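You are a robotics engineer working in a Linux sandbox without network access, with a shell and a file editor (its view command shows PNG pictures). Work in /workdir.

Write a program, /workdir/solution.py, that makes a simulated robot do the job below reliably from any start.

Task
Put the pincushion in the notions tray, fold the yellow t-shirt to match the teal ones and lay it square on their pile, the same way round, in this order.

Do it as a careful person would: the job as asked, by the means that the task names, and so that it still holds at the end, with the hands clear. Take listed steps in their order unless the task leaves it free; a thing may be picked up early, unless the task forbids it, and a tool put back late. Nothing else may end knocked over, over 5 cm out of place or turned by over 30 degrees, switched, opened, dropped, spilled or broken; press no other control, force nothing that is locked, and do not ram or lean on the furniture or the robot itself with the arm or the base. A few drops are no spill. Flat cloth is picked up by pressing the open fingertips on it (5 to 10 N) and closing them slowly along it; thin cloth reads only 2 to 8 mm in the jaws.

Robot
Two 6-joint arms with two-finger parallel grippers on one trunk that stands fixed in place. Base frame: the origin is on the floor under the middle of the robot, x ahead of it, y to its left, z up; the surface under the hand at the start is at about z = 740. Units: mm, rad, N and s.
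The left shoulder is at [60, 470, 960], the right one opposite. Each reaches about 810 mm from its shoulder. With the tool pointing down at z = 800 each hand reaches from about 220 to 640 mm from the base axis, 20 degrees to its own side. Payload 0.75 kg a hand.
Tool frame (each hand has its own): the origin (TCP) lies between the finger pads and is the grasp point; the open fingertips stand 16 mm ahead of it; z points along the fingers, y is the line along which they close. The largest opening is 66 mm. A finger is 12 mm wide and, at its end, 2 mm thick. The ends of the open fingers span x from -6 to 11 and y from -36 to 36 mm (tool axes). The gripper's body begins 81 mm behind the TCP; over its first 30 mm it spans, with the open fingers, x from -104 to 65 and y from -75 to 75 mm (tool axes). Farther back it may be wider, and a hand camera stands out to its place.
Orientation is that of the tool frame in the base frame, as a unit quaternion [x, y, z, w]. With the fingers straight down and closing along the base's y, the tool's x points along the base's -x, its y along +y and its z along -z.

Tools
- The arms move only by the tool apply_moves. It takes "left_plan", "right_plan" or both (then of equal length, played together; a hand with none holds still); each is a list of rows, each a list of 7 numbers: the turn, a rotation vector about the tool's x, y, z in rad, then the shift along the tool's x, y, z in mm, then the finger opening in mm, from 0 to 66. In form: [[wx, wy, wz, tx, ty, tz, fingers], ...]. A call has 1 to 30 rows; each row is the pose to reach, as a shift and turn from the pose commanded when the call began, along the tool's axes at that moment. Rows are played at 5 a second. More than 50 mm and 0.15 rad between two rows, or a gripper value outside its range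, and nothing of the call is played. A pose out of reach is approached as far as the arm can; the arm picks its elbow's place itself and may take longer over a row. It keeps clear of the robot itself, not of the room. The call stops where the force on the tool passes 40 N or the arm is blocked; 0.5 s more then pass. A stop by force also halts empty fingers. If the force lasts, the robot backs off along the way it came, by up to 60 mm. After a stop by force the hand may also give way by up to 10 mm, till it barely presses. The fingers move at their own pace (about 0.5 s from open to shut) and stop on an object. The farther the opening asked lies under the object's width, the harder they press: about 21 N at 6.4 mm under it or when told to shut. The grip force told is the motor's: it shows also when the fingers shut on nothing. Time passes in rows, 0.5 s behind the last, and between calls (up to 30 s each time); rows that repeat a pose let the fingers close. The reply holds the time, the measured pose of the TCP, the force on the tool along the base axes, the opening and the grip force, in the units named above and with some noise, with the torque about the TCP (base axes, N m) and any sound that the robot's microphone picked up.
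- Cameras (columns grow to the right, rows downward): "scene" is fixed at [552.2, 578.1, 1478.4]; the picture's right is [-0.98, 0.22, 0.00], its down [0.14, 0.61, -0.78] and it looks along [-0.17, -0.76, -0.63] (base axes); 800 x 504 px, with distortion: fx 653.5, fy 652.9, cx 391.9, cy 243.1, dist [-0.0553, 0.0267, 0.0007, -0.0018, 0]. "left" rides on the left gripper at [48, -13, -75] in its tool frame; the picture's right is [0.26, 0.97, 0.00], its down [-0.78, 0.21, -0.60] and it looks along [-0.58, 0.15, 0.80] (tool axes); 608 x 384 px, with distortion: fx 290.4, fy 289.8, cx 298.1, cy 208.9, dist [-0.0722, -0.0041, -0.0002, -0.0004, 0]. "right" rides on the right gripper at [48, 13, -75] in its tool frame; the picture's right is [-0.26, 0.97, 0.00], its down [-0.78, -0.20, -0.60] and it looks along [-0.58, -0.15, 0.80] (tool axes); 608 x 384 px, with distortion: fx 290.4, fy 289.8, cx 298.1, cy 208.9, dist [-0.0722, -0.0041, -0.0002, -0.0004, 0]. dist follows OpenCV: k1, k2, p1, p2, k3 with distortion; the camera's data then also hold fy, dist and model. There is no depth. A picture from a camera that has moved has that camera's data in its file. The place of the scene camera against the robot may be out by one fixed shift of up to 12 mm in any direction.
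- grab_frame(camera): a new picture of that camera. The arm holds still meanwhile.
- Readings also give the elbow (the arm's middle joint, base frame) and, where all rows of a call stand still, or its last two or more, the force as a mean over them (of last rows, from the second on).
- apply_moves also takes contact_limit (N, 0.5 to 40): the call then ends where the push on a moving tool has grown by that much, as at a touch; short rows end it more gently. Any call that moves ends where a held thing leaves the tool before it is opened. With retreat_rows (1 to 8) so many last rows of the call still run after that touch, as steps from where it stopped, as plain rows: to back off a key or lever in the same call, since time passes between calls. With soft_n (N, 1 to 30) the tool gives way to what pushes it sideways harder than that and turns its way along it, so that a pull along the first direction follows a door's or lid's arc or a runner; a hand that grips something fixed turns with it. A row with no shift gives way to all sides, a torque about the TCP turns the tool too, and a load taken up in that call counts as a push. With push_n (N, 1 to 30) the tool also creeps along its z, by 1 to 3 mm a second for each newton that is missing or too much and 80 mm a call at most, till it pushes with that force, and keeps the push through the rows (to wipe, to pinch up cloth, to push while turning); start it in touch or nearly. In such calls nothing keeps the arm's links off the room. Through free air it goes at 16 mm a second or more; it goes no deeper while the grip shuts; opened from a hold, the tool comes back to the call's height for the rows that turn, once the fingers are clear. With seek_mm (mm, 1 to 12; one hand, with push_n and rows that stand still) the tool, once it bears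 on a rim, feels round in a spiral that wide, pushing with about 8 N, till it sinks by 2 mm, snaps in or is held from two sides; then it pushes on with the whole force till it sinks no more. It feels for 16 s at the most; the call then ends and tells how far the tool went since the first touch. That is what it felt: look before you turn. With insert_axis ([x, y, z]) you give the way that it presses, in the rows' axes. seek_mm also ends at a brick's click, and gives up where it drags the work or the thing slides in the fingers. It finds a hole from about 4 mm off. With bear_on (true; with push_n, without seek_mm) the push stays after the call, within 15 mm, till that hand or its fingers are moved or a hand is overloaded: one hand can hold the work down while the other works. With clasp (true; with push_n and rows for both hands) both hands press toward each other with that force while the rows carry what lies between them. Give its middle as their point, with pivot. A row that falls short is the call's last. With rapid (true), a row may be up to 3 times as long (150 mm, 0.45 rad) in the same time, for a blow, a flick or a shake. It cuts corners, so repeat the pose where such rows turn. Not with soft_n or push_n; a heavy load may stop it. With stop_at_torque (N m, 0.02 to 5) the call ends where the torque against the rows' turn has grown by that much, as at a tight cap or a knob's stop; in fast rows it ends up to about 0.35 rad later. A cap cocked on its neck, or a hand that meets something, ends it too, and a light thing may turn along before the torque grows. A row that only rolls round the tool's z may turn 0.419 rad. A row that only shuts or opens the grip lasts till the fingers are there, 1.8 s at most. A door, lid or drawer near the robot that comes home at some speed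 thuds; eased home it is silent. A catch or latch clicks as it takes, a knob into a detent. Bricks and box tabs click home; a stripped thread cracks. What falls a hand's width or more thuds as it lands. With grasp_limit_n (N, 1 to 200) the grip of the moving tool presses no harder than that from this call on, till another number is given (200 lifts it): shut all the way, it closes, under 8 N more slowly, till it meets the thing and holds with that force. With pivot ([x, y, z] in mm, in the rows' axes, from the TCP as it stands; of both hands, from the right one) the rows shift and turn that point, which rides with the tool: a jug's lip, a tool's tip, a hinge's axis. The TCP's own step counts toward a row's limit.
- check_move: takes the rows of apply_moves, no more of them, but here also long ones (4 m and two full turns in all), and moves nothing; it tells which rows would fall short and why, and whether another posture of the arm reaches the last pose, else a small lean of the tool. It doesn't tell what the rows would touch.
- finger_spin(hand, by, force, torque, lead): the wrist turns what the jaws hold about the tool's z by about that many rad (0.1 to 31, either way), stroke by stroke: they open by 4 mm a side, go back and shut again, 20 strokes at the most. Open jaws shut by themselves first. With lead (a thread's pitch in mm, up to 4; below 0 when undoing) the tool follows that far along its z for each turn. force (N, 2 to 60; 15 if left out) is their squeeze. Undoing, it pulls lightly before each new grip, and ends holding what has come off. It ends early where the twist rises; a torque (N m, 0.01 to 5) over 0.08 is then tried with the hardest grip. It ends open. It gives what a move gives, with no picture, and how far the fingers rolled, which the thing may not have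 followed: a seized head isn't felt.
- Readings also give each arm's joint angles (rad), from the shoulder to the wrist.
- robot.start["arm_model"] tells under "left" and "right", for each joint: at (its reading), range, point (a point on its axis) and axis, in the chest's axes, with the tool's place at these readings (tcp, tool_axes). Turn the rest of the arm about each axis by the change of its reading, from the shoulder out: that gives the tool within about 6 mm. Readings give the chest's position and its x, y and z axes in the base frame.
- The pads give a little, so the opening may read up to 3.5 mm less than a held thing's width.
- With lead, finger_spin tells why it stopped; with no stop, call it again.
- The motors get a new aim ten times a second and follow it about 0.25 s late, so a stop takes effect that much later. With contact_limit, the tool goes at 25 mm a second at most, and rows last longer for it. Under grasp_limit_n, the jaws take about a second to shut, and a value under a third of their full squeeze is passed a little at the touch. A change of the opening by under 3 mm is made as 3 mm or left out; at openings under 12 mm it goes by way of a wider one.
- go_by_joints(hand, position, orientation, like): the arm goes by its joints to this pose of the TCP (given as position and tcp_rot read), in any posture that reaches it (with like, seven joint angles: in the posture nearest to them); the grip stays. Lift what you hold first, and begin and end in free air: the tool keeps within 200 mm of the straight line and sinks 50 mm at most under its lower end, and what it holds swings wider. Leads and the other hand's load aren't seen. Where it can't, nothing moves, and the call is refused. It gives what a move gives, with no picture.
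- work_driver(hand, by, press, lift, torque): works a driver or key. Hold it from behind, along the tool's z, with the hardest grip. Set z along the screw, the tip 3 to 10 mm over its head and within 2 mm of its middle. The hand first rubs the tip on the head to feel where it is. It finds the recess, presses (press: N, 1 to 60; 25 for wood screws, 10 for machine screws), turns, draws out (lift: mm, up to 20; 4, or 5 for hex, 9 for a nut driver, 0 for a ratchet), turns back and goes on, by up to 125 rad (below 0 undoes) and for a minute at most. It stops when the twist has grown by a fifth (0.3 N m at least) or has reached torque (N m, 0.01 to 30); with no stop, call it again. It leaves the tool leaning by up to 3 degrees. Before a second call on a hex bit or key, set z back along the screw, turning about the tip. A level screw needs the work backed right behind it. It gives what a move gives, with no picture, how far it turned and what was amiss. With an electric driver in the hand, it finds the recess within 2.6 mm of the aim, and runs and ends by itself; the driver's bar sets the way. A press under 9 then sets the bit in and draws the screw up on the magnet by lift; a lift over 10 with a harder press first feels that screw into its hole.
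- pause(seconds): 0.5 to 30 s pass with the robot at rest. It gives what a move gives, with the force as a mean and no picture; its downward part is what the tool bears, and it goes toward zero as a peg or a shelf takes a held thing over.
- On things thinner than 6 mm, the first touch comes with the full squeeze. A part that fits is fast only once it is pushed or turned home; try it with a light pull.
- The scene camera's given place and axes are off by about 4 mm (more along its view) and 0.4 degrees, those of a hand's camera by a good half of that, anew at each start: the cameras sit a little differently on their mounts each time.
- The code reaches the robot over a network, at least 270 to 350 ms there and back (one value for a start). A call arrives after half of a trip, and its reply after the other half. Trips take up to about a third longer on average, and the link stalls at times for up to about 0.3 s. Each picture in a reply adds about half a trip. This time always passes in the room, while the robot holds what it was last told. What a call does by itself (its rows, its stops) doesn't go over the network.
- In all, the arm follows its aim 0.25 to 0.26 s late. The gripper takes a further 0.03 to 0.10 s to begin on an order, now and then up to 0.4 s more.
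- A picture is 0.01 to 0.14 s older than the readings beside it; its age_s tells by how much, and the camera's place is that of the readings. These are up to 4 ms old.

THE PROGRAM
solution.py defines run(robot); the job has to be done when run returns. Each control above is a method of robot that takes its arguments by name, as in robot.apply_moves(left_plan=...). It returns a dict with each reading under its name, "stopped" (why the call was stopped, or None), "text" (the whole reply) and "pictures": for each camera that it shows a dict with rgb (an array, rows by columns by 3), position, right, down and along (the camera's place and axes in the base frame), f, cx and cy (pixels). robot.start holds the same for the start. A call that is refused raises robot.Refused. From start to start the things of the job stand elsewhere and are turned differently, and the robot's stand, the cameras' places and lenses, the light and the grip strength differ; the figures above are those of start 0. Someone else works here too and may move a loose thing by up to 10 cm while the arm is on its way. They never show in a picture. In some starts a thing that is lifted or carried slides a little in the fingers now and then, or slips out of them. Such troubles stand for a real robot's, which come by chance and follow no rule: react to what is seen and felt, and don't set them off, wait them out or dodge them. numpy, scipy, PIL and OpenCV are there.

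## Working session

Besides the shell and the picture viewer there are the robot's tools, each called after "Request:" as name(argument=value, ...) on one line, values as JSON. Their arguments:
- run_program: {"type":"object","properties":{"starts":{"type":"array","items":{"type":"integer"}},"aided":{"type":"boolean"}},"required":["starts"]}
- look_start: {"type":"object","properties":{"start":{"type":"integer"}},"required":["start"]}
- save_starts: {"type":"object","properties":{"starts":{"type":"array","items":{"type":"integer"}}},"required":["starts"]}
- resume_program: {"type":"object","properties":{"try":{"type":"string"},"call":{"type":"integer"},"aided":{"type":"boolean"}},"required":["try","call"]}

Start 0 reads:
t: 0.0
left_position: [288.4, 18.2, 1037.7]
left_tcp_rot: [0.003, 1.0, 0.01, -0.006]
left_ft_force: [-0.6, 0.6, 0.0]
left_torque: [-0.03, 0.01, 0.03]
left_opening: 65.9
left_grasp_force: 0.0
left_joint angles: [1.103, 0.597, 0.0, 0.764, 0.002, 1.806, 1.096]
left_elbow: [158.3, 275.9, 1174.8]
right_position: [376.1, -275.2, 1009.1]
right_tcp_rot: [-0.001, 1.0, -0.005, -0.009]
right_ft_force: [0.3, 0.2, 0.6]
right_torque: [0.0, -0.03, 0.0]
right_opening: 65.9
right_grasp_force: 0.0
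right_joint angles: [0.552, 0.066, 0.0, 1.66, 0.0, 1.436, 0.548]
right_elbow: [127.1, -427.8, 1255.0]
chest position: [0.1, -0.1, 960.0]
chest axes: [[1.0, -0.0002, 0.0], [0.0002, 1.0, 0.0], [0.0, 0.0, 1.0]]
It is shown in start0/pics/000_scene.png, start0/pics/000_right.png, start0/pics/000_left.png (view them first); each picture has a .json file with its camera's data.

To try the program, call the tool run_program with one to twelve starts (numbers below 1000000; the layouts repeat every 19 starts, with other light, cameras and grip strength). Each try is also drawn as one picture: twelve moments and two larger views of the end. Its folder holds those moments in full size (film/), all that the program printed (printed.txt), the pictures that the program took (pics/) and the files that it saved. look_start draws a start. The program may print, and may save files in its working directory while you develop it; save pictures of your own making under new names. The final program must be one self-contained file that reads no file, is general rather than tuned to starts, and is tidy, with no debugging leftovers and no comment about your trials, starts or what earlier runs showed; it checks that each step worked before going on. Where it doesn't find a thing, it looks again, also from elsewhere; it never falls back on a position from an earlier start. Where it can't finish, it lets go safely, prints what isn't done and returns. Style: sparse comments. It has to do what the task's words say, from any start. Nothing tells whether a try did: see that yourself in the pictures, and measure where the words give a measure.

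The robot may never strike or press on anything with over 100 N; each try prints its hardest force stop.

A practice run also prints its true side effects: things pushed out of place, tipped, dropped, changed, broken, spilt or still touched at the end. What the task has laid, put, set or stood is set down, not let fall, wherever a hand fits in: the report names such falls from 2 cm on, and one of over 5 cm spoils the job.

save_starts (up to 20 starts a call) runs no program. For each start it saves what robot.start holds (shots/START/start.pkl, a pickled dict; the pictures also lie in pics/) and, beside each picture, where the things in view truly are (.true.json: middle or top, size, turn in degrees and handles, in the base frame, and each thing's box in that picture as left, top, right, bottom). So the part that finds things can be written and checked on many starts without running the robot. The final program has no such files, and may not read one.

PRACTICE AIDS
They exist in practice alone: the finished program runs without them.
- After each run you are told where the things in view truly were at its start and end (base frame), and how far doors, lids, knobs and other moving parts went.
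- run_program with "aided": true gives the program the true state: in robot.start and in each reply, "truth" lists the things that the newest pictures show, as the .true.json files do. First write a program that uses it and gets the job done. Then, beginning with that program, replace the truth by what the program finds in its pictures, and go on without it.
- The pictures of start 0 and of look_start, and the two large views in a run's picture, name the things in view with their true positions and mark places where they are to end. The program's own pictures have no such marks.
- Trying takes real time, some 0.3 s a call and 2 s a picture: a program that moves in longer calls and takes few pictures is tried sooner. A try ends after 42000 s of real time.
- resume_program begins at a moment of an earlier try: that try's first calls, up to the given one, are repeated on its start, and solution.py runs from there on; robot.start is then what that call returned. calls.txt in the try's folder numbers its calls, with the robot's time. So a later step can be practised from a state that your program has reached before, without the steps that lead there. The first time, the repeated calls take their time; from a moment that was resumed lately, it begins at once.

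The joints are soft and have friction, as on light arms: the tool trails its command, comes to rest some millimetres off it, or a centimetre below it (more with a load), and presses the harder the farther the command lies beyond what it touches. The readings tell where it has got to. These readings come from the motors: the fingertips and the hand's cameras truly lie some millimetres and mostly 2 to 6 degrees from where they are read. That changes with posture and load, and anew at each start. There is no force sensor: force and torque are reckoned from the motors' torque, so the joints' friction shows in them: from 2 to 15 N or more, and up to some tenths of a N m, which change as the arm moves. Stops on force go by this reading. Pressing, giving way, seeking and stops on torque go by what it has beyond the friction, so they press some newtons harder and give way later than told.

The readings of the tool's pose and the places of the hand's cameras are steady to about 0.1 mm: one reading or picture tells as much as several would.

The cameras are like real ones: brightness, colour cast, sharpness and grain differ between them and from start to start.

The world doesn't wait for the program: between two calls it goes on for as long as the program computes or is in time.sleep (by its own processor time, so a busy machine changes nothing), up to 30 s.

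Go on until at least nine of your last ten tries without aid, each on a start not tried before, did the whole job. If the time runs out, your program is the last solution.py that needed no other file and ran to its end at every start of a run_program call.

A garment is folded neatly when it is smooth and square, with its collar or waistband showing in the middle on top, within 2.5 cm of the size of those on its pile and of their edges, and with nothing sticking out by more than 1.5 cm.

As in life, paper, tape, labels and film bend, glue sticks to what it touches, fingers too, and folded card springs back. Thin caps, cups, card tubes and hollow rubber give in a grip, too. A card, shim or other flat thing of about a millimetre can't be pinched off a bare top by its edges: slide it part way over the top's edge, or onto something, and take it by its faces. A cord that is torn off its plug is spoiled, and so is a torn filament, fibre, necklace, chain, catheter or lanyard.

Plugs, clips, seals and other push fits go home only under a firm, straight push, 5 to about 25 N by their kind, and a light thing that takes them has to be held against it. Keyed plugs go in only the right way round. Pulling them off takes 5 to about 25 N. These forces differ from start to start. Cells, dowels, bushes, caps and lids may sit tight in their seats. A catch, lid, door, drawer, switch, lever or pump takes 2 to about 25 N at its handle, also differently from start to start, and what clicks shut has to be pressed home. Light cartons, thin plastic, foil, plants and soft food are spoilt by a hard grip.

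```bash
cd /workdir; ls -laR . | head -50; cat start0/pics/*.json; nproc; free -g; python3 -V
```

```text
.:
total 16
drwxr-xr-x  4 agent agent 4096 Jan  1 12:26 .
drwxr-xr-x 22 root  root  4096 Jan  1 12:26 ..
drwxr-xr-x  2 agent agent 4096 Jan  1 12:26 pics
drwxr-xr-x  3 agent agent 4096 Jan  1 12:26 start0

./pics:
total 8
drwxr-xr-x 2 agent agent 4096 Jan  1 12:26 .
drwxr-xr-x 4 agent agent 4096 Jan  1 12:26 ..

./start0:
total 12
drwxr-xr-x 3 agent agent 4096 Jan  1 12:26 .
drwxr-xr-x 4 agent agent 4096 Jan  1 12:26 ..
drwxr-xr-x 2 agent agent 4096 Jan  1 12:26 pics

./start0/pics:
total 1104
drwxr-xr-x 2 agent agent   4096 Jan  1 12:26 .
drwxr-xr-x 3 agent agent   4096 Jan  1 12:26 ..
-rw-r--r-- 1 agent agent    275 Jan  1  1970 000_left.json
-rw-r--r-- 1 agent agent 324992 Jan  1  1970 000_left.png
-rw-r--r-- 1 agent agent    280 Jan  1  1970 000_right.json
-rw-r--r-- 1 agent agent 326819 Jan  1  1970 000_right.png
-rw-r--r-- 1 agent agent    274 Jan  1  1970 000_scene.json
-rw-r--r-- 1 agent agent 451483 Jan  1  1970 000_scene.png
{"position": [241.8, 4.1, 1112.5], "right": [-0.2506, 0.9678, 0.0233], "down": [0.7846, 0.1889, 0.5906], "along": [0.5671, 0.1664, -0.8067], "f": 290.4, "cx": 298.1, "cy": 208.9, "fy": 289.8, "dist": [-0.0722, -0.0041, -0.0002, -0.0004, 0], "model": "radial", "age_s": 0.024}{"position": [330.0, -262.2, 1084.5], "right": [0.2534, 0.9672, -0.0161], "down": [0.7875, -0.1966, 0.5841], "along": [0.5618, -0.1607, -0.8115], "f": 290.4, "cx": 298.1, "cy": 208.9, "fy": 289.8, "dist": [-0.0722, -0.0041, -0.0002, -0.0004, 0], "model": "radial", "age_s": 0.038}{"position": [552.2, 578.1, 1478.4], "right": [-0.9759, 0.2182, 0.0], "down": [0.137, 0.6126, -0.7785], "along": [-0.1699, -0.7597, -0.6277], "f": 653.5, "cx": 391.9, "cy": 243.1, "fy": 652.9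, "dist": [-0.0553, 0.0267, 0.0007, -0.0018, 0], "model": "radial", "age_s": 0.117}2
               total        used        free      shared  buff/cache   available
Mem:               3           0           3           0           0           3
Swap:              0           0           0
Python 3.13.15
```

View /workdir/start0/pics/000_scene.png

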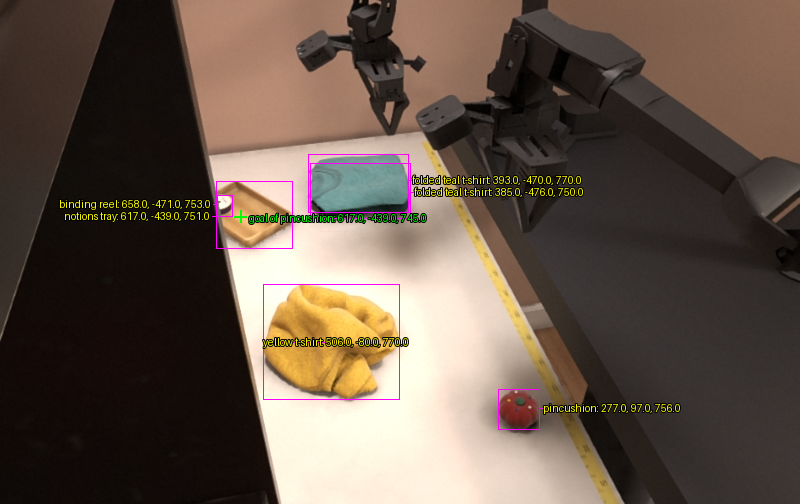

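View /workdir/start0/pics/000_right.png

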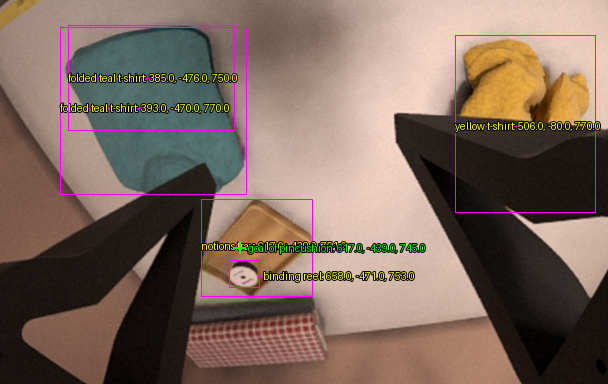

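View /workdir/start0/pics/000_left.png

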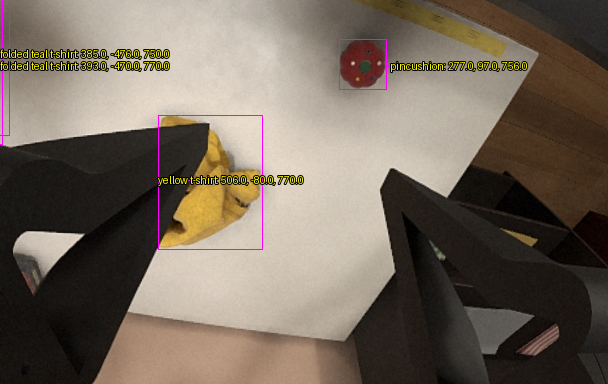

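Request:
save_starts(starts=[0,1,2,3,4,5,6,7,8,9,10,11,12,13,14,15,16,17,18])

```text
shots/0: start.pkl, pics/000_scene.true.json, pics/000_right.true.json, pics/000_left.true.json
shots/1: start.pkl, pics/000_scene.true.json, pics/000_right.true.json, pics/000_left.true.json
shots/2: start.pkl, pics/000_scene.true.json, pics/000_right.true.json, pics/000_left.true.json
shots/3: start.pkl, pics/000_scene.true.json, pics/000_right.true.json, pics/000_left.true.json
shots/4: start.pkl, pics/000_scene.true.json, pics/000_right.true.json, pics/000_left.true.json
shots/5: start.pkl, pics/000_scene.true.json, pics/000_right.true.json, pics/000_left.true.json
shots/6: start.pkl, pics/000_scene.true.json, pics/000_right.true.json, pics/000_left.true.json
shots/7: start.pkl, pics/000_scene.true.json, pics/000_right.true.json, pics/000_left.true.json
shots/8: start.pkl, pics/000_scene.true.json, pics/000_right.true.json, pics/000_left.true.json
shots/9: start.pkl, pics/000_scene.true.json, pics/000_right.true.json, pics/000_left.true.json
shots/10: start.pkl, pics/000_scene.true.json, pics/000_right.true.json, pics/000_left.true.json
shots/11: start.pkl, pics/000_scene.true.json, pics/000_right.true.json, pics/000_left.true.json
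shots/12: start.pkl, pics/000_scene.true.json, pics/000_right.true.json, pics/000_left.true.json
shots/13: start.pkl, pics/000_scene.true.json, pics/000_right.true.json, pics/000_left.true.json
shots/14: start.pkl, pics/000_scene.true.json, pics/000_right.true.json, pics/000_left.true.json
shots/15: start.pkl, pics/000_scene.true.json, pics/000_right.true.json, pics/000_left.true.json
shots/16: start.pkl, pics/000_scene.true.json, pics/000_right.true.json, pics/000_left.true.json
shots/17: start.pkl, pics/000_scene.true.json, pics/000_right.true.json, pics/000_left.true.json
shots/18: start.pkl, pics/000_scene.true.json, pics/000_right.true.json, pics/000_left.true.json
```

```bash
cd /workdir; ls shots/0 shots/0/pics; cat shots/0/pics/000_scene.true.json; echo; python3 -c "
import pickle
d=pickle.load(open('shots/0/start.pkl','rb'))
for k,v in d.items():
    if k=='pictures':
        for c,p in v.items(): print(c,{kk:(vv if kk!='rgb' else vv.shape) for kk,vv in p.items()})
    else: print(k,':',v)
"; pip list 2>/dev/null; which gcc g++ cc clang
```

```text
shots/0:
pics
start.pkl

shots/0/pics:
000_left.json
000_left.png
000_left.true.json
000_right.json
000_right.png
000_right.true.json
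000_scene.json
000_scene.png
000_scene.true.json
{"time_s": 0.0, "things": [{"name": "pincushion", "centre": [277.0, 97.0, 756.0], "size": [53.0, 53.0, 33.0], "yaw": -112.0, "tilt": 0, "foot_top_z": [740.0, 773.0], "box": [498, 389, 539, 429]}, {"name": "notions tray", "top": [617.0, -439.0, 745.0], "size": [160.0, 100.0], "yaw": -54.0}, {"name": "yellow t-shirt", "centre": [506.0, -80.0, 770.0], "corners": [[597.0, -67.0, 762.0], [463.0, 16.0, 745.0], [400.0, -113.0, 744.0], [520.0, -156.0, 803.0]], "top_z": 839.0, "own_corners": [[451.0, -97.0, 741.0], [463.0, -34.0, 741.0], [487.0, 16.0, 741.0], [551.0, -97.0, 741.0]], "lies_open": 0.22, "neck": [494.0, -28.0, 773.0], "box": [263, 284, 399, 399]}, {"name": "folded teal t-shirt", "centre": [393.0, -470.0, 770.0], "size": [180.0, 199.0, 20.0], "yaw": -97.0, "tilt": 0, "foot_top_z": [760.0, 781.0], "box": [308, 154, 408, 212]}, {"name": "folded teal t-shirt", "centre": [385.0, -476.0, 750.0], "size": [180.0, 199.0, 20.0], "yaw": -100.0, "tilt": 0, "foot_top_z": [737.0, 762.0], "box": [310, 163, 410, 218]}, {"name": "notions tray", "centre": [617.0, -439.0, 751.0], "size": [170.0, 110.0, 22.0], "yaw": -54.0, "tilt": 0, "foot_top_z": [740.0, 762.0], "box": [216, 181, 292, 248]}, {"name": "binding reel", "centre": [658.0, -471.0, 753.0], "size": [48.0, 48.0, 16.0], "yaw": -69.0, "tilt": 0, "foot_top_z": [745.0, 761.0], "box": [217, 195, 232, 216]}]}
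stopped : None
text : t: 0.0
left_position: [288.4, 18.2, 1037.7]
left_tcp_rot: [0.003, 1.0, 0.01, -0.006]
left_ft_force: [-0.6, 0.6, 0.0]
left_torque: [-0.03, 0.01, 0.03]
left_opening: 65.9
left_grasp_force: 0.0
left_joint angles: [1.103, 0.597, 0.0, 0.764, 0.002, 1.806, 1.096]
left_elbow: [158.3, 275.9, 1174.8]
right_position: [376.1, -275.2, 1009.1]
right_tcp_rot: [-0.001, 1.0, -0.005, -0.009]
right_ft_force: [0.3, 0.2, 0.6]
right_torque: [0.0, -0.03, 0.0]
right_opening: 65.9
right_grasp_force: 0.0
right_joint angles: [0.552, 0.066, 0.0, 1.66, 0.0, 1.436, 0.548]
right_elbow: [127.1, -427.8, 1255.0]
chest position: [0.1, -0.1, 960.0]
chest axes: [[1.0, -0.0002, 0.0], [0.0002, 1.0, 0.0], [0.0, 0.0, 1.0]]
t : 0.0
left_position : [288.4, 18.2, 1037.7]
left_tcp_rot : [0.003, 1.0, 0.01, -0.006]
left_ft_force : [-0.6, 0.6, 0.0]
left_torque : [-0.03, 0.01, 0.03]
left_opening : 65.9
left_grasp_force : 0.0
left_joint angles : [1.103, 0.597, 0.0, 0.764, 0.002, 1.806, 1.096]
left_elbow : [158.3, 275.9, 1174.8]
right_position : [376.1, -275.2, 1009.1]
right_tcp_rot : [-0.001, 1.0, -0.005, -0.009]
right_ft_force : [0.3, 0.2, 0.6]
right_torque : [0.0, -0.03, 0.0]
right_opening : 65.9
right_grasp_force : 0.0
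right_joint angles : [0.552, 0.066, 0.0, 1.66, 0.0, 1.436, 0.548]
right_elbow : [127.1, -427.8, 1255.0]
chest position : [0.1, -0.1, 960.0]
chest axes : [[1.0, -0.0002, 0.0], [0.0002, 1.0, 0.0], [0.0, 0.0, 1.0]]
scene {'position': array([ 552.2,  578.1, 1478.4]), 'right': array([-0.9759,  0.2182,  0.    ]), 'down': array([ 0.137 ,  0.6126, -0.7785]), 'along': array([-0.1699, -0.7597, -0.6277]), 'f': 653.5, 'cx': 391.9, 'cy': 243.1, 'fy': 652.9, 'dist': array([-0.0553,  0.0267,  0.0007, -0.0018,  0.    ]), 'model': 'radial', 'age_s': 0.117, 'rgb': (504, 800, 3)}
right {'position': array([ 330. , -262.2, 1084.5]), 'right': array([ 0.2534,  0.9672, -0.0161]), 'down': array([ 0.7875, -0.1966,  0.5841]), 'along': array([ 0.5618, -0.1607, -0.8115]), 'f': 290.4, 'cx': 298.1, 'cy': 208.9, 'fy': 289.8, 'dist': array([-0.0722, -0.0041, -0.0002, -0.0004,  0.    ]), 'model': 'radial', 'age_s': 0.038, 'rgb': (384, 608, 3)}
left {'position': array([ 241.8,    4.1, 1112.5]), 'right': array([-0.2506,  0.9678,  0.0233]), 'down': array([0.7846, 0.1889, 0.5906]), 'along': array([ 0.5671,  0.1664, -0.8067]), 'f': 290.4, 'cx': 298.1, 'cy': 208.9, 'fy': 289.8, 'dist': array([-0.0722, -0.0041, -0.0002, -0.0004,  0.    ]), 'model': 'radial', 'age_s': 0.024, 'rgb': (384, 608, 3)}
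arm_model : {'left': {'at': [1.10218, 0.59655, 0.0, 0.76393, 0.0014, 1.80624, 1.09676], 'range': [[-3.05433, 3.05433], [-1.81514, 1.22173], [0.0, 0.0], [0.03491, 3.10669], [-3.05433, 3.05433], [-1.8326, 2.19911], [-3.05433, 3.05433]], 'point': [[60.0, 470.0, -48.0], [60.0, 470.0, 0.0], [60.0, 470.0, 0.0], [158.4, 275.7, 214.7], [246.7, 101.2, 256.5], [290.9, 13.9, 277.3], [289.5, 16.2, 172.6]], 'axis': [[0.0, 0.0, -1.0], [0.8922, 0.4516, 0.0], [0.0, 0.0, 0.0], [0.8922, 0.4516, 0.0], [-0.4417, 0.8726, -0.2087], [0.8924, 0.4513, -0.0014], [0.0126, -0.0218, 0.9997]], 'slides': [False, False, False, False, False, False, False], 'tcp': [288.4, 18.2, 77.7], 'tool_axes': [[-0.9999, 0.0049, 0.0119], [0.0051, 0.9998, 0.0217], [-0.0118, 0.0218, -0.9997]]}, 'right': {'at': [0.55222, 0.06597, 0.0, 1.66051, 0.00052, 1.43623, 0.54856], 'range': [[-3.05433, 3.05433], [-1.81514, 1.22173], [0.0, 0.0], [0.03491, 3.10669], [-3.05433, 3.05433], [-1.8326, 2.19911], [-3.05433, 3.05433]], 'point': [[60.0, -470.0, -48.0], [60.0, -470.0, 0.0], [60.0, -470.0, 0.0], [127.4, -428.5, 295.4], [295.6, -324.8, 264.4], [379.8, -273.0, 248.9], [377.8, -274.1, 144.2]], 'axis': [[0.0, 0.0, 1.0], [-0.5246, 0.8514, 0.0], [0.0, 0.0, 0.0], [-0.5246, 0.8514, 0.0], [0.8411, 0.5182, -0.1551], [-0.5245, 0.8514, 0.0006], [-0.0183, -0.0106, -0.9998]], 'slides': [False, False, False, False, False, False, False], 'tcp': [376.2, -275.1, 49.2], 'tool_axes': [[-0.9998, -0.0027, 0.0176], [-0.0029, 0.9999, -0.0106], [-0.0175, -0.0106, -0.9998]]}}which: no gcc in (/usr/local/sbin:/usr/local/bin:/usr/sbin:/usr/bin:/sbin:/bin)
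which: no g++ in (/usr/local/sbin:/usr/local/bin:/usr/sbin:/usr/bin:/sbin:/bin)
which: no cc in (/usr/local/sbin:/usr/local/bin:/usr/sbin:/usr/bin:/sbin:/bin)
which: no clang in (/usr/local/sbin:/usr/local/bin:/usr/sbin:/usr/bin:/sbin:/bin)
```

```bash
cd /workdir; mkdir -p tmp; python3 -c "
import pickle,cv2,numpy as np
ims=[]
for s in range(19):
    d=pickle.load(open(f'shots/{s}/start.pkl','rb'))
    im=d['pictures']['scene']['rgb'][:,:,::-1].copy()
    cv2.putText(im,str(s),(10,40),0,1.4,(0,255,0),3)
    ims.append(cv2.resize(im,(600,378),interpolation=cv2.INTER_AREA))
ims+= [ims[0]*0]*2
for k,(a,b) in enumerate([(0,9),(9,21)]):
    x=ims[a:b]
    cv2.imwrite(f'tmp/m{k}.png',np.vstack([np.hstack(x[i:i+3]) for i in range(0,len(x),3)]))
"
```

```text
(no output)
```

View /workdir/tmp/m0.png

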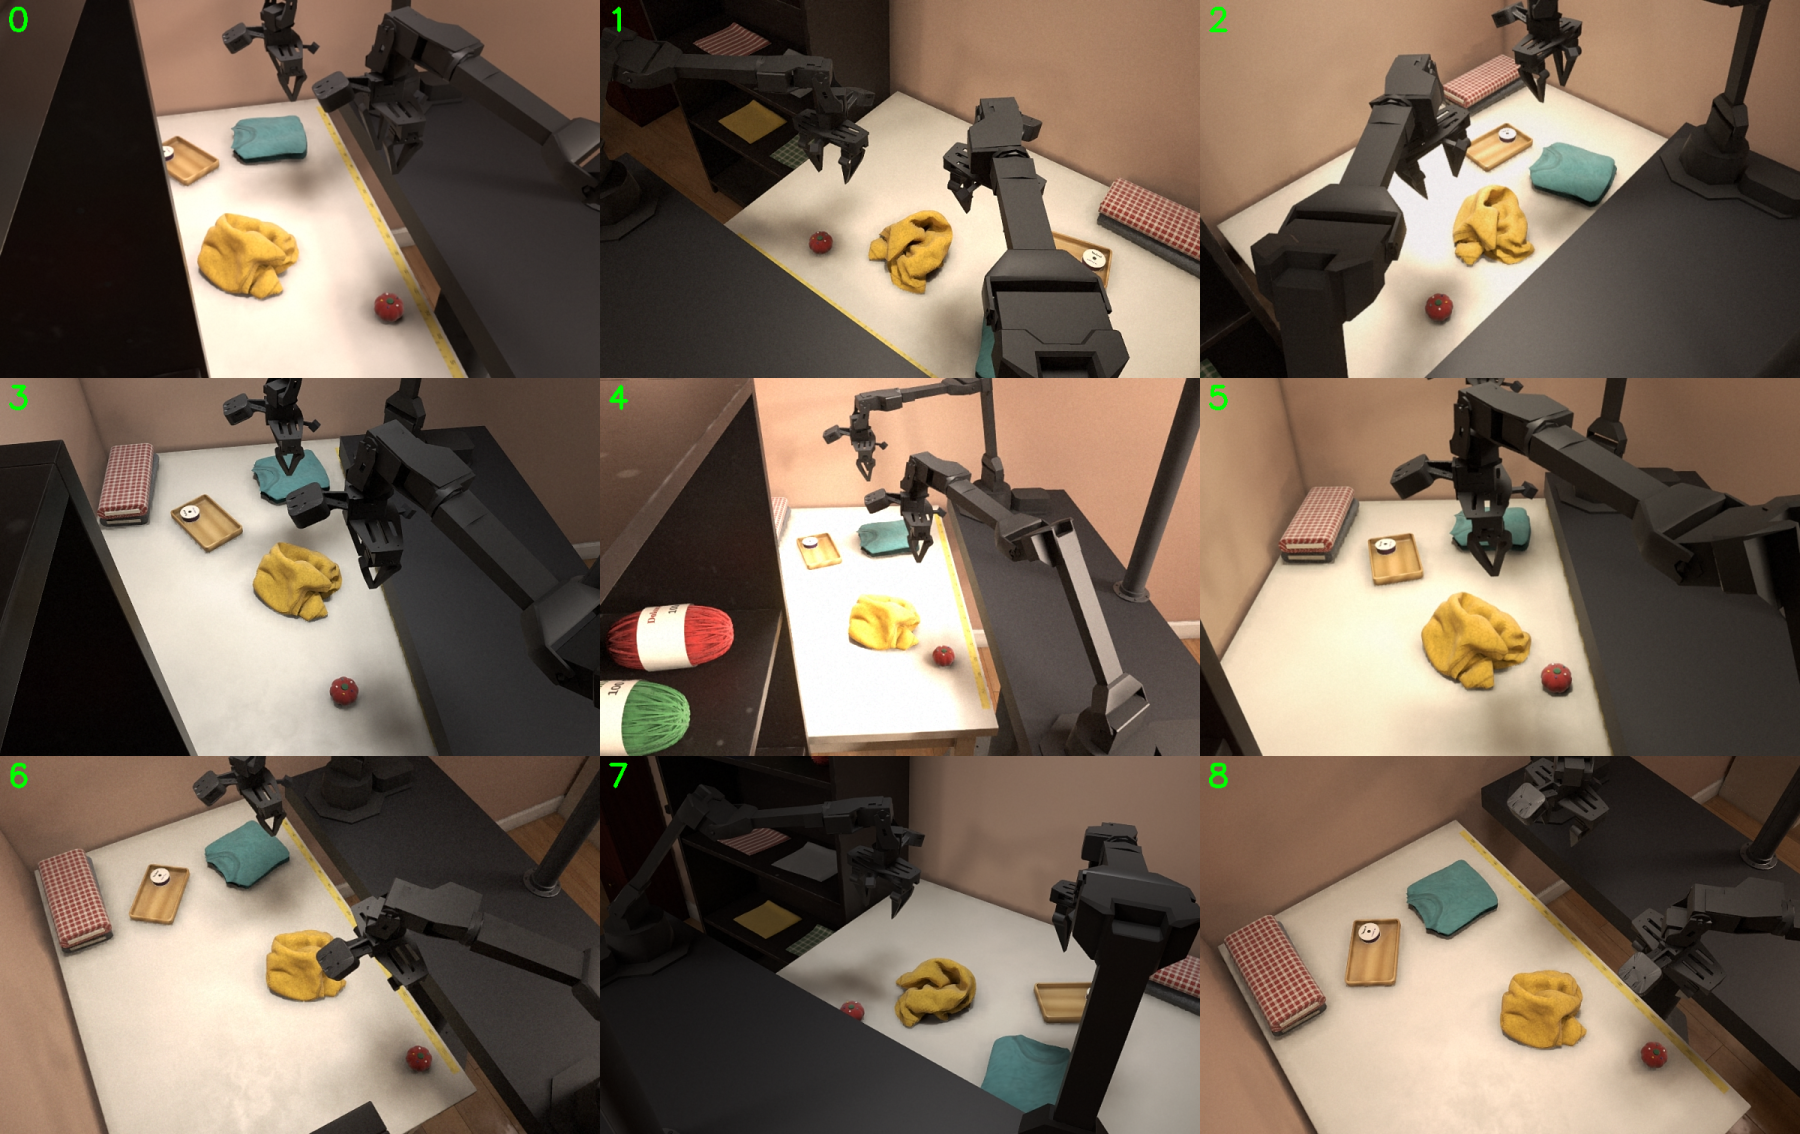

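View /workdir/tmp/m1.png

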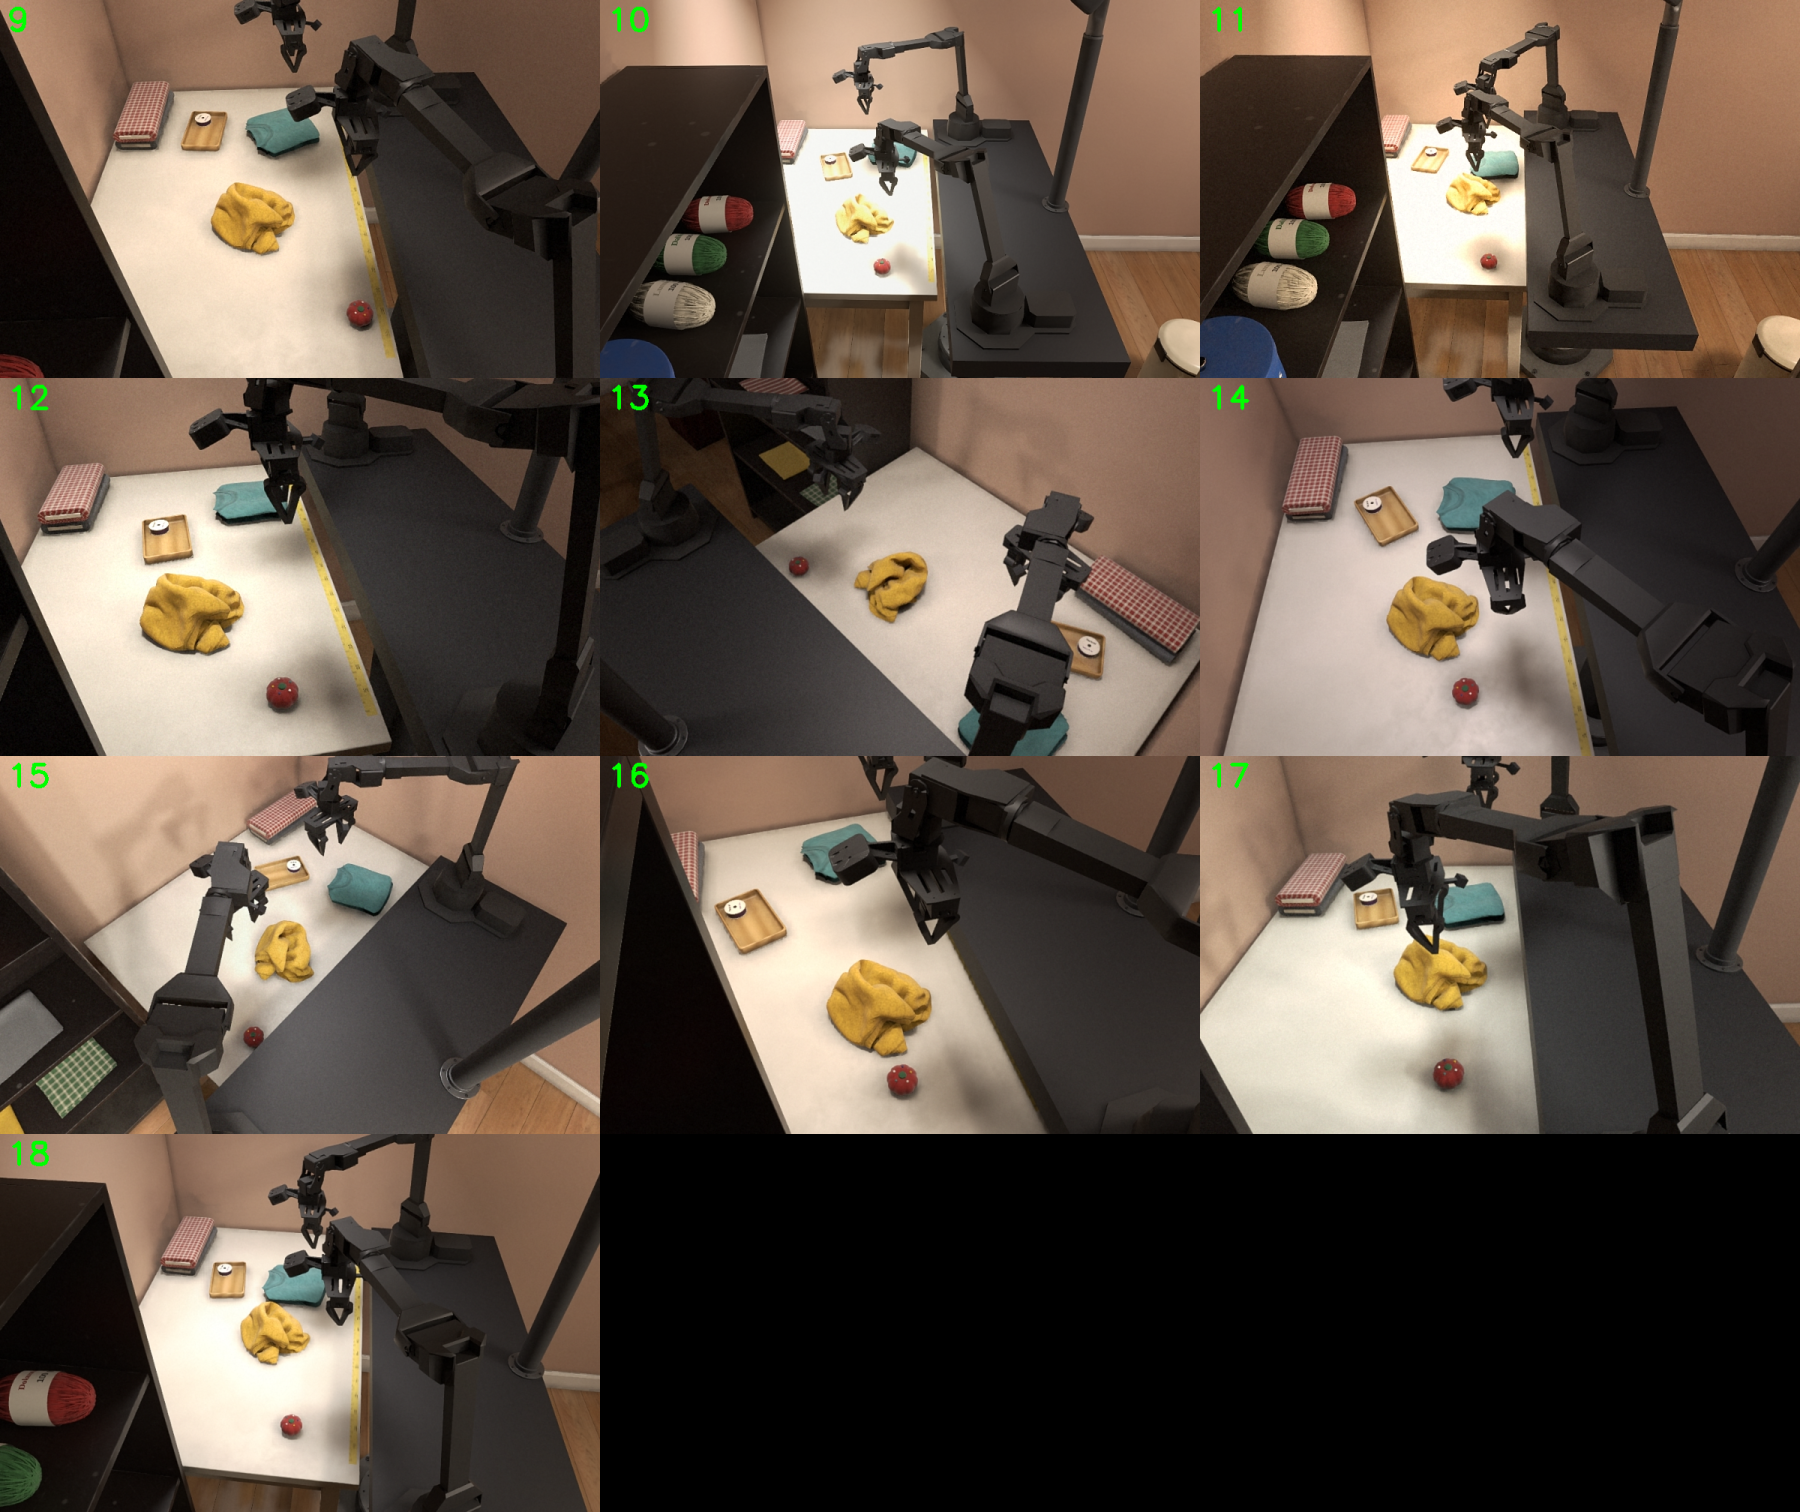

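```bash
cd /workdir; python3 -c "
import pickle,json,numpy as np
np.set_printoptions(suppress=True,linewidth=200,precision=1)
for s in range(19):
    d=pickle.load(open(f'shots/{s}/start.pkl','rb'))
    T={}
    for c in ['scene','left','right']:
        for t in json.load(open(f'shots/{s}/pics/000_{c}.true.json'))['things']:
            key=(t['name'],tuple(t.get('centre',t.get('top'))))
            T[key]=t
    print('==',s,'cam',d['pictures']['scene']['position'],d['pictures']['scene']['f'],d['pictures']['left']['f'],'L',d['left_position'],'R',d['right_position'], d['chest position'])
    for k,t in T.items():
        if 'yellow' in k[0]:
            print('   Y',t['centre'],'own',np.array(t['own_corners']).astype(int).tolist(),'neck',t['neck'],t['lies_open'],t['top_z'])
        elif 'top' not in t:
            print('   ',k[0],t['centre'],t.get('size'),t.get('yaw'))
"; python3 -c "
import importlib.metadata as m
print([(d.name,d.version) for d in m.distributions()])"
```

```text
== 0 cam [ 552.2  578.1 1478.4] 653.5 290.4 L [288.4, 18.2, 1037.7] R [376.1, -275.2, 1009.1] [0.1, -0.1, 960.0]
    pincushion [277.0, 97.0, 756.0] [53.0, 53.0, 33.0] -112.0
   Y [506.0, -80.0, 770.0] own [[451, -97, 741], [463, -34, 741], [487, 16, 741], [551, -97, 741]] neck [494.0, -28.0, 773.0] 0.22 839.0
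    folded teal t-shirt [393.0, -470.0, 770.0] [180.0, 199.0, 20.0] -97.0
    folded teal t-shirt [385.0, -476.0, 750.0] [180.0, 199.0, 20.0] -100.0
    notions tray [617.0, -439.0, 751.0] [170.0, 110.0, 22.0] -54.0
    binding reel [658.0, -471.0, 753.0] [48.0, 48.0, 16.0] -69.0
== 1 cam [-118.8 -455.3 1634.4] 653.5 290.4 L [347.8, 56.5, 970.0] R [371.1, -256.8, 1036.9] [-0.0, 0.1, 959.9]
    pincushion [306.0, 87.0, 756.0] [53.0, 53.0, 33.0] 37.0
   Y [426.0, -86.0, 770.0] own [[381, -121, 741], [370, -58, 741], [375, -3, 741], [474, -87, 741]] neck [396.0, -43.0, 772.0] 0.21 839.0
    folded teal t-shirt [365.0, -385.0, 770.0] [180.0, 199.0, 20.0] -70.0
    folded teal t-shirt [362.0, -390.0, 750.0] [180.0, 199.0, 20.0] -72.0
    notions tray [605.0, -369.0, 751.0] [170.0, 110.0, 22.0] -76.0
    binding reel [632.0, -414.0, 753.0] [48.0, 48.0, 16.0] -91.0
== 2 cam [ -98.7  413.4 1514.9] 593.3 290.4 L [342.8, 85.1, 1005.0] R [312.0, -166.0, 1075.5] [0.0, -0.0, 960.0]
    pincushion [290.0, 159.0, 756.0] [53.0, 53.0, 33.0] 124.0
   Y [355.0, -55.0, 770.0] own [[298, -60, 741], [323, -1, 741], [357, 43, 741], [395, -81, 741]] neck [354.0, -2.0, 773.0] 0.22 839.0
    folded teal t-shirt [327.0, -316.0, 770.0] [180.0, 199.0, 20.0] -75.0
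    folded teal t-shirt [323.0, -320.0, 750.0] [180.0, 199.0, 20.0] -78.0
    notions tray [538.0, -276.0, 751.0] [170.0, 110.0, 22.0] -96.0
    binding reel [548.0, -327.0, 753.0] [48.0, 48.0, 16.0] -111.0
== 3 cam [ 449.9  485.3 1576.4] 634.4 290.4 L [285.6, 46.8, 1056.9] R [363.7, -299.1, 1000.8] [-0.0, -0.1, 960.0]
    pincushion [307.0, 95.0, 756.0] [53.0, 53.0, 33.0] -28.0
   Y [359.0, -178.0, 770.0] own [[305, -195, 741], [316, -132, 741], [339, -83, 741], [404, -195, 741]] neck [346.0, -127.0, 773.0] 0.21 839.0
    notions tray [553.0, -401.0, 751.0] [170.0, 110.0, 22.0] -57.0
    folded teal t-shirt [324.0, -542.0, 770.0] [180.0, 199.0, 20.0] -81.0
    folded teal t-shirt [320.0, -546.0, 750.0] [180.0, 199.0, 20.0] -83.0
    binding reel [593.0, -435.0, 753.0] [48.0, 48.0, 16.0] -72.0
== 4 cam [ 450.1  945.5 1585.9] 653.5 290.4 L [351.0, 38.0, 1004.6] R [454.3, -374.5, 1014.8] [0.2, 0.1, 960.0]
    pincushion [285.0, 117.0, 756.0] [53.0, 53.0, 33.0] 53.0
   Y [424.0, -6.0, 770.0] own [[381, -43, 741], [366, 19, 741], [367, 74, 741], [472, -3, 741]] neck [391.0, 36.0, 772.0] 0.21 839.0
    folded teal t-shirt [398.0, -420.0, 770.0] [180.0, 199.0, 20.0] -82.0
    folded teal t-shirt [393.0, -425.0, 750.0] [180.0, 199.0, 20.0] -85.0
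    notions tray [616.0, -370.0, 751.0] [170.0, 110.0, 22.0] -72.0
    binding reel [646.0, -413.0, 753.0] [48.0, 48.0, 16.0] -87.0
    fabric bolt [800.0, -501.0, 794.0] [260.0, 120.0, 36.0] -90.0
    fabric bolt [800.0, -509.0, 758.0] [260.0, 120.0, 36.0] -93.0
== 5 cam [ 357.1  604.1 1389.6] 653.5 290.4 L [347.5, 64.6, 1024.0] R [343.5, -279.6, 1071.5] [0.1, -0.0, 959.7]
    pincushion [235.0, 51.0, 756.0] [53.0, 53.0, 33.0] -92.0
   Y [377.0, -43.0, 770.0] own [[320, -48, 741], [345, 11, 741], [378, 55, 741], [417, -68, 741]] neck [376.0, 10.0, 772.0] 0.22 839.0
    folded teal t-shirt [332.0, -437.0, 770.0] [180.0, 199.0, 20.0] -96.0
    folded teal t-shirt [325.0, -443.0, 750.0] [180.0, 199.0, 20.0] -98.0
    notions tray [556.0, -327.0, 751.0] [170.0, 110.0, 22.0] -76.0
    binding reel [582.0, -372.0, 753.0] [48.0, 48.0, 16.0] -91.0
== 6 cam [ 653.5  372.2 1729.9] 653.5 290.4 L [340.4, 94.2, 1029.4] R [381.0, -281.0, 1041.8] [-0.0, -0.1, 960.0]
    pincushion [270.0, 206.0, 756.0] [53.0, 53.0, 33.0] -138.0
   Y [382.0, -97.0, 770.0] own [[332, -123, 741], [332, -59, 741], [346, -6, 741], [429, -105, 741]] neck [361.0, -48.0, 772.0] 0.22 839.0
    folded teal t-shirt [363.0, -457.0, 770.0] [180.0, 199.0, 20.0] -76.0
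    folded teal t-shirt [359.0, -461.0, 750.0] [180.0, 199.0, 20.0] -79.0
    notions tray [606.0, -446.0, 751.0] [170.0, 110.0, 22.0] -126.0
    binding reel [589.0, -495.0, 753.0] [48.0, 48.0, 16.0] -141.0
== 7 cam [-298.8 -493.7 1490.5] 653.5 290.4 L [351.7, 21.0, 969.2] R [410.4, -368.5, 996.3] [0.0, -0.1, 960.0]
    pincushion [243.0, 20.0, 756.0] [53.0, 53.0, 33.0] -25.0
   Y [401.0, -94.0, 770.0] own [[344, -88, 741], [379, -35, 741], [421, 1, 741], [435, -127, 741]] neck [409.0, -42.0, 772.0] 0.22 839.0
    folded teal t-shirt [302.0, -362.0, 770.0] [180.0, 199.0, 20.0] -78.0
    folded teal t-shirt [298.0, -367.0, 750.0] [180.0, 199.0, 20.0] -80.0
    notions tray [563.0, -353.0, 751.0] [170.0, 110.0, 22.0] -53.0
    binding reel [605.0, -384.0, 753.0] [48.0, 48.0, 16.0] -68.0
    fabric bolt [750.0, -551.0, 794.0] [260.0, 120.0, 36.0] -90.0
== 8 cam [ 785.4  261.  1707.4] 653.5 290.4 L [336.0, 109.4, 1001.5] R [307.6, -174.5, 1092.8] [0.1, -0.0, 959.9]
    pincushion [327.0, 175.0, 756.0] [53.0, 53.0, 33.0] -85.0
   Y [441.0, -43.0, 770.0] own [[385, -55, 741], [403, 7, 741], [431, 54, 741], [483, -65, 741]] neck [433.0, 9.0, 773.0] 0.22 839.0
    folded teal t-shirt [425.0, -396.0, 770.0] [180.0, 199.0, 20.0] -92.0
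    folded teal t-shirt [419.0, -403.0, 750.0] [180.0, 199.0, 20.0] -95.0
== 9 cam [ 424.6  601.5 1553.3] 582.3 290.4 L [286.6, 39.9, 1045.4] R [367.1, -270.0, 1072.6] [-0.2, 0.1, 960.1]
    pincushion [258.0, 177.0, 756.0] [53.0, 53.0, 33.0] 13.0
   Y [476.0, -86.0, 770.0] own [[424, -109, 741], [429, -45, 741], [448, 7, 741], [522, -99, 741]] neck [459.0, -36.0, 772.0] 0.21 839.0
    folded teal t-shirt [391.0, -417.0, 770.0] [180.0, 199.0, 20.0] -67.0
    folded teal t-shirt [388.0, -421.0, 750.0] [180.0, 199.0, 20.0] -70.0
    notions tray [617.0, -445.0, 751.0] [170.0, 110.0, 22.0] -96.0
== 10 cam [ 284.3 1300.8 1830.6] 653.5 290.4 L [341.7, 88.3, 970.6] R [438.6, -315.3, 1034.6] [0.0, 0.1, 960.0]
    pincushion [362.0, 216.0, 756.0] [53.0, 53.0, 33.0] -34.0
   Y [442.0, -6.0, 770.0] own [[385, -7, 741], [414, 50, 741], [451, 91, 741], [480, -35, 741]] neck [445.0, 47.0, 772.0] 0.21 839.0
    folded teal t-shirt [354.0, -443.0, 770.0] [180.0, 199.0, 20.0] -100.0
    notions tray [574.0, -350.0, 751.0] [170.0, 110.0, 22.0] -75.0
    folded teal t-shirt [346.0, -450.0, 750.0] [180.0, 199.0, 20.0] -102.0
    binding reel [602.0, -395.0, 753.0] [48.0, 48.0, 16.0] -90.0
== 11 cam [ 223.8 1381.1 1825.1] 653.5 290.4 L [327.7, 132.1, 1031.3] R [318.7, -152.3, 1021.1] [0.0, -0.1, 959.8]
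    pincushion [291.0, 281.0, 756.0] [53.0, 53.0, 33.0] -164.0
   Y [370.0, -57.0, 770.0] own [[317, -80, 741], [322, -16, 741], [340, 36, 741], [416, -69, 741]] neck [351.0, -7.0, 773.0] 0.22 839.0
    folded teal t-shirt [299.0, -260.0, 770.0] [180.0, 199.0, 20.0] -86.0
    folded teal t-shirt [295.0, -267.0, 750.0] [180.0, 199.0, 20.0] -89.0
    notions tray [559.0, -308.0, 751.0] [170.0, 110.0, 22.0] -102.0
    binding reel [563.0, -360.0, 753.0] [48.0, 48.0, 16.0] -117.0
== 12 cam [ 398.1  734.1 1386. ] 626.9 290.4 L [321.6, 147.2, 1045.0] R [313.9, -162.7, 1089.5] [-0.0, 0.0, 960.1]
    pincushion [347.0, 258.0, 756.0] [53.0, 53.0, 33.0] -101.0
   Y [494.0, 44.0, 770.0] own [[443, 18, 741], [444, 82, 741], [459, 135, 741], [541, 35, 741]] neck [473.0, 93.0, 773.0] 0.22 839.0
    folded teal t-shirt [343.0, -369.0, 770.0] [180.0, 199.0, 20.0] -91.0
    folded teal t-shirt [337.0, -376.0, 750.0] [180.0, 199.0, 20.0] -94.0
    notions tray [554.0, -243.0, 751.0] [170.0, 110.0, 22.0] -84.0
    binding reel [574.0, -291.0, 753.0] [48.0, 48.0, 16.0] -99.0
== 13 cam [ -95.  -495.1 1712.9] 626.8 290.4 L [331.7, 122.3, 1008.4] R [434.7, -313.0, 1013.2] [0.0, -0.0, 959.8]
    pincushion [247.0, 214.0, 756.0] [53.0, 53.0, 33.0] -125.0
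   Y [394.0, 4.0, 770.0] own [[348, -29, 741], [339, 34, 741], [345, 89, 741], [442, 3, 741]] neck [365.0, 49.0, 772.0] 0.21 839.0
    folded teal t-shirt [316.0, -424.0, 770.0] [180.0, 199.0, 20.0] -89.0
    notions tray [551.0, -396.0, 751.0] [170.0, 110.0, 22.0] -63.0
    folded teal t-shirt [312.0, -431.0, 750.0] [180.0, 199.0, 20.0] -91.0
    binding reel [587.0, -434.0, 753.0] [48.0, 48.0, 16.0] -78.0
    fabric bolt [750.0, -451.0, 794.0] [260.0, 120.0, 36.0] -90.0
    fabric bolt [750.0, -459.0, 758.0] [260.0, 120.0, 36.0] -93.0
== 14 cam [ 403.   456.8 1602.7] 585.3 290.4 L [344.3, 75.4, 970.4] R [309.9, -170.2, 1096.1] [-0.1, -0.3, 959.9]
    pincushion [427.0, 165.0, 756.0] [53.0, 53.0, 33.0] -106.0
   Y [494.0, -9.0, 770.0] own [[439, -27, 741], [449, 36, 741], [471, 86, 741], [539, -24, 741]] neck [479.0, 42.0, 772.0] 0.22 839.0
    folded teal t-shirt [375.0, -326.0, 770.0] [180.0, 199.0, 20.0] -102.0
    folded teal t-shirt [366.0, -332.0, 750.0] [180.0, 199.0, 20.0] -104.0
== 15 cam [ -57.6  385.  1658.6] 485.0 290.4 L [333.5, 116.2, 1030.3] R [357.4, -216.4, 1026.5] [0.0, 0.1, 959.9]
    pincushion [226.0, 223.0, 756.0] [53.0, 53.0, 33.0] -90.0
   Y [343.0, -18.0, 770.0] own [[286, -15, 741], [319, 40, 741], [358, 78, 741], [379, -49, 741]] neck [349.0, 35.0, 772.0] 0.21 839.0
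    folded teal t-shirt [324.0, -361.0, 770.0] [180.0, 199.0, 20.0] -74.0
    folded teal t-shirt [320.0, -365.0, 750.0] [180.0, 199.0, 20.0] -76.0
    binding reel [556.0, -299.0, 753.0] [48.0, 48.0, 16.0] -133.0
    notions tray [567.0, -247.0, 751.0] [170.0, 110.0, 22.0] -118.0
== 16 cam [ 486.6  581.1 1522.8] 651.8 290.4 L [324.5, 141.7, 1061.6] R [307.1, -175.2, 1095.2] [-0.1, 0.2, 960.0]
    pincushion [369.0, 205.0, 756.0] [53.0, 53.0, 33.0] 86.0
   Y [373.0, 45.0, 770.0] own [[315, 43, 741], [343, 101, 741], [379, 142, 741], [411, 17, 741]] neck [374.0, 98.0, 772.0] 0.21 839.0
    folded teal t-shirt [338.0, -443.0, 770.0] [180.0, 199.0, 20.0] -76.0
    folded teal t-shirt [334.0, -447.0, 750.0] [180.0, 199.0, 20.0] -79.0
== 17 cam [ 251.6  697.4 1373.7] 593.2 290.4 L [338.0, 103.2, 971.2] R [260.4, -126.1, 1093.9] [0.1, 0.1, 960.0]
    pincushion [318.0, 205.0, 756.0] [53.0, 53.0, 33.0] 129.0
   Y [360.0, -60.0, 770.0] own [[306, -78, 741], [316, -15, 741], [339, 35, 741], [405, -76, 741]] neck [346.0, -9.0, 773.0] 0.21 839.0
    folded teal t-shirt [314.0, -347.0, 770.0] [180.0, 199.0, 20.0] -79.0
    folded teal t-shirt [309.0, -352.0, 750.0] [180.0, 199.0, 20.0] -81.0
== 18 cam [ 280.2  867.5 1734.5] 653.5 290.4 L [275.7, 86.8, 1047.9] R [353.8, -222.4, 1026.5] [-0.1, 0.0, 960.0]
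    pincushion [362.0, 185.0, 756.0] [53.0, 53.0, 33.0] 24.0
   Y [455.0, -119.0, 770.0] own [[398, -120, 741], [427, -63, 741], [464, -22, 741], [493, -148, 741]] neck [457.0, -66.0, 772.0] 0.21 839.0
    folded teal t-shirt [416.0, -344.0, 770.0] [180.0, 199.0, 20.0] -94.0
    folded teal t-shirt [409.0, -351.0, 750.0] [180.0, 199.0, 20.0] -97.0
    notions tray [633.0, -359.0, 751.0] [170.0, 110.0, 22.0] -82.0
    binding reel [655.0, -406.0, 753.0] [48.0, 48.0, 16.0] -97.0
[('opencv-python-headless', '4.12.0.88'), ('PyOpenGL', '3.1.10'), ('scipy', '1.16.1'), ('pillow', '12.3.0'), ('fsspec', '2024.12.0'), ('numpy', '2.3.5'), ('absl-py', '2.2.2'), ('glfw', '2.10.0'), ('mujoco', '3.10.0'), ('etils', '1.12.0'), ('typing_extensions', '4.15.0'), ('importlib_resources', '6.4.4'), ('zipp', '3.21.0')]
```

```bash
cd /workdir; python3 -c "
import pickle,cv2,numpy as np,json
ims=[]
for s in [0,1,2,5,7,8,12,13,14]:
    d=pickle.load(open(f'shots/{s}/start.pkl','rb'))
    im=d['pictures']['scene']['rgb'][:,:,::-1].copy()
    for t in json.load(open(f'shots/{s}/pics/000_scene.true.json'))['things']:
        if 'yellow' in t['name']:
            l,tp,r,b=t['box']; cx,cy=(l+r)//2,(tp+b)//2; h=max(r-l,b-tp)*6//10
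            ims.append(cv2.resize(im[cy-h:cy+h,cx-h:cx+h],(480,480),interpolation=cv2.INTER_CUBIC))
cv2.imwrite('tmp/m0.png',np.vstack([np.hstack(ims[i:i+3]) for i in range(0,9,3)]))
ims=[]
for s in [2,6,8]:
    d=pickle.load(open(f'shots/{s}/start.pkl','rb'))
    im=d['pictures']['scene']['rgb'][:,:,::-1].copy()
    for t in json.load(open(f'shots/{s}/pics/000_scene.true.json'))['things']:
        if 'teal' in t['name']:
            l,tp,r,b=t['box']; cx,cy=(l+r)//2,(tp+b)//2; h=max(r-l,b-tp)*6//10
            ims.append(cv2.resize(im[cy-h:cy+h,cx-h:cx+h],(480,480),interpolation=cv2.INTER_CUBIC));break
cv2.imwrite('tmp/m1.png',np.hstack(ims))
"
```

```text
(no output)
```

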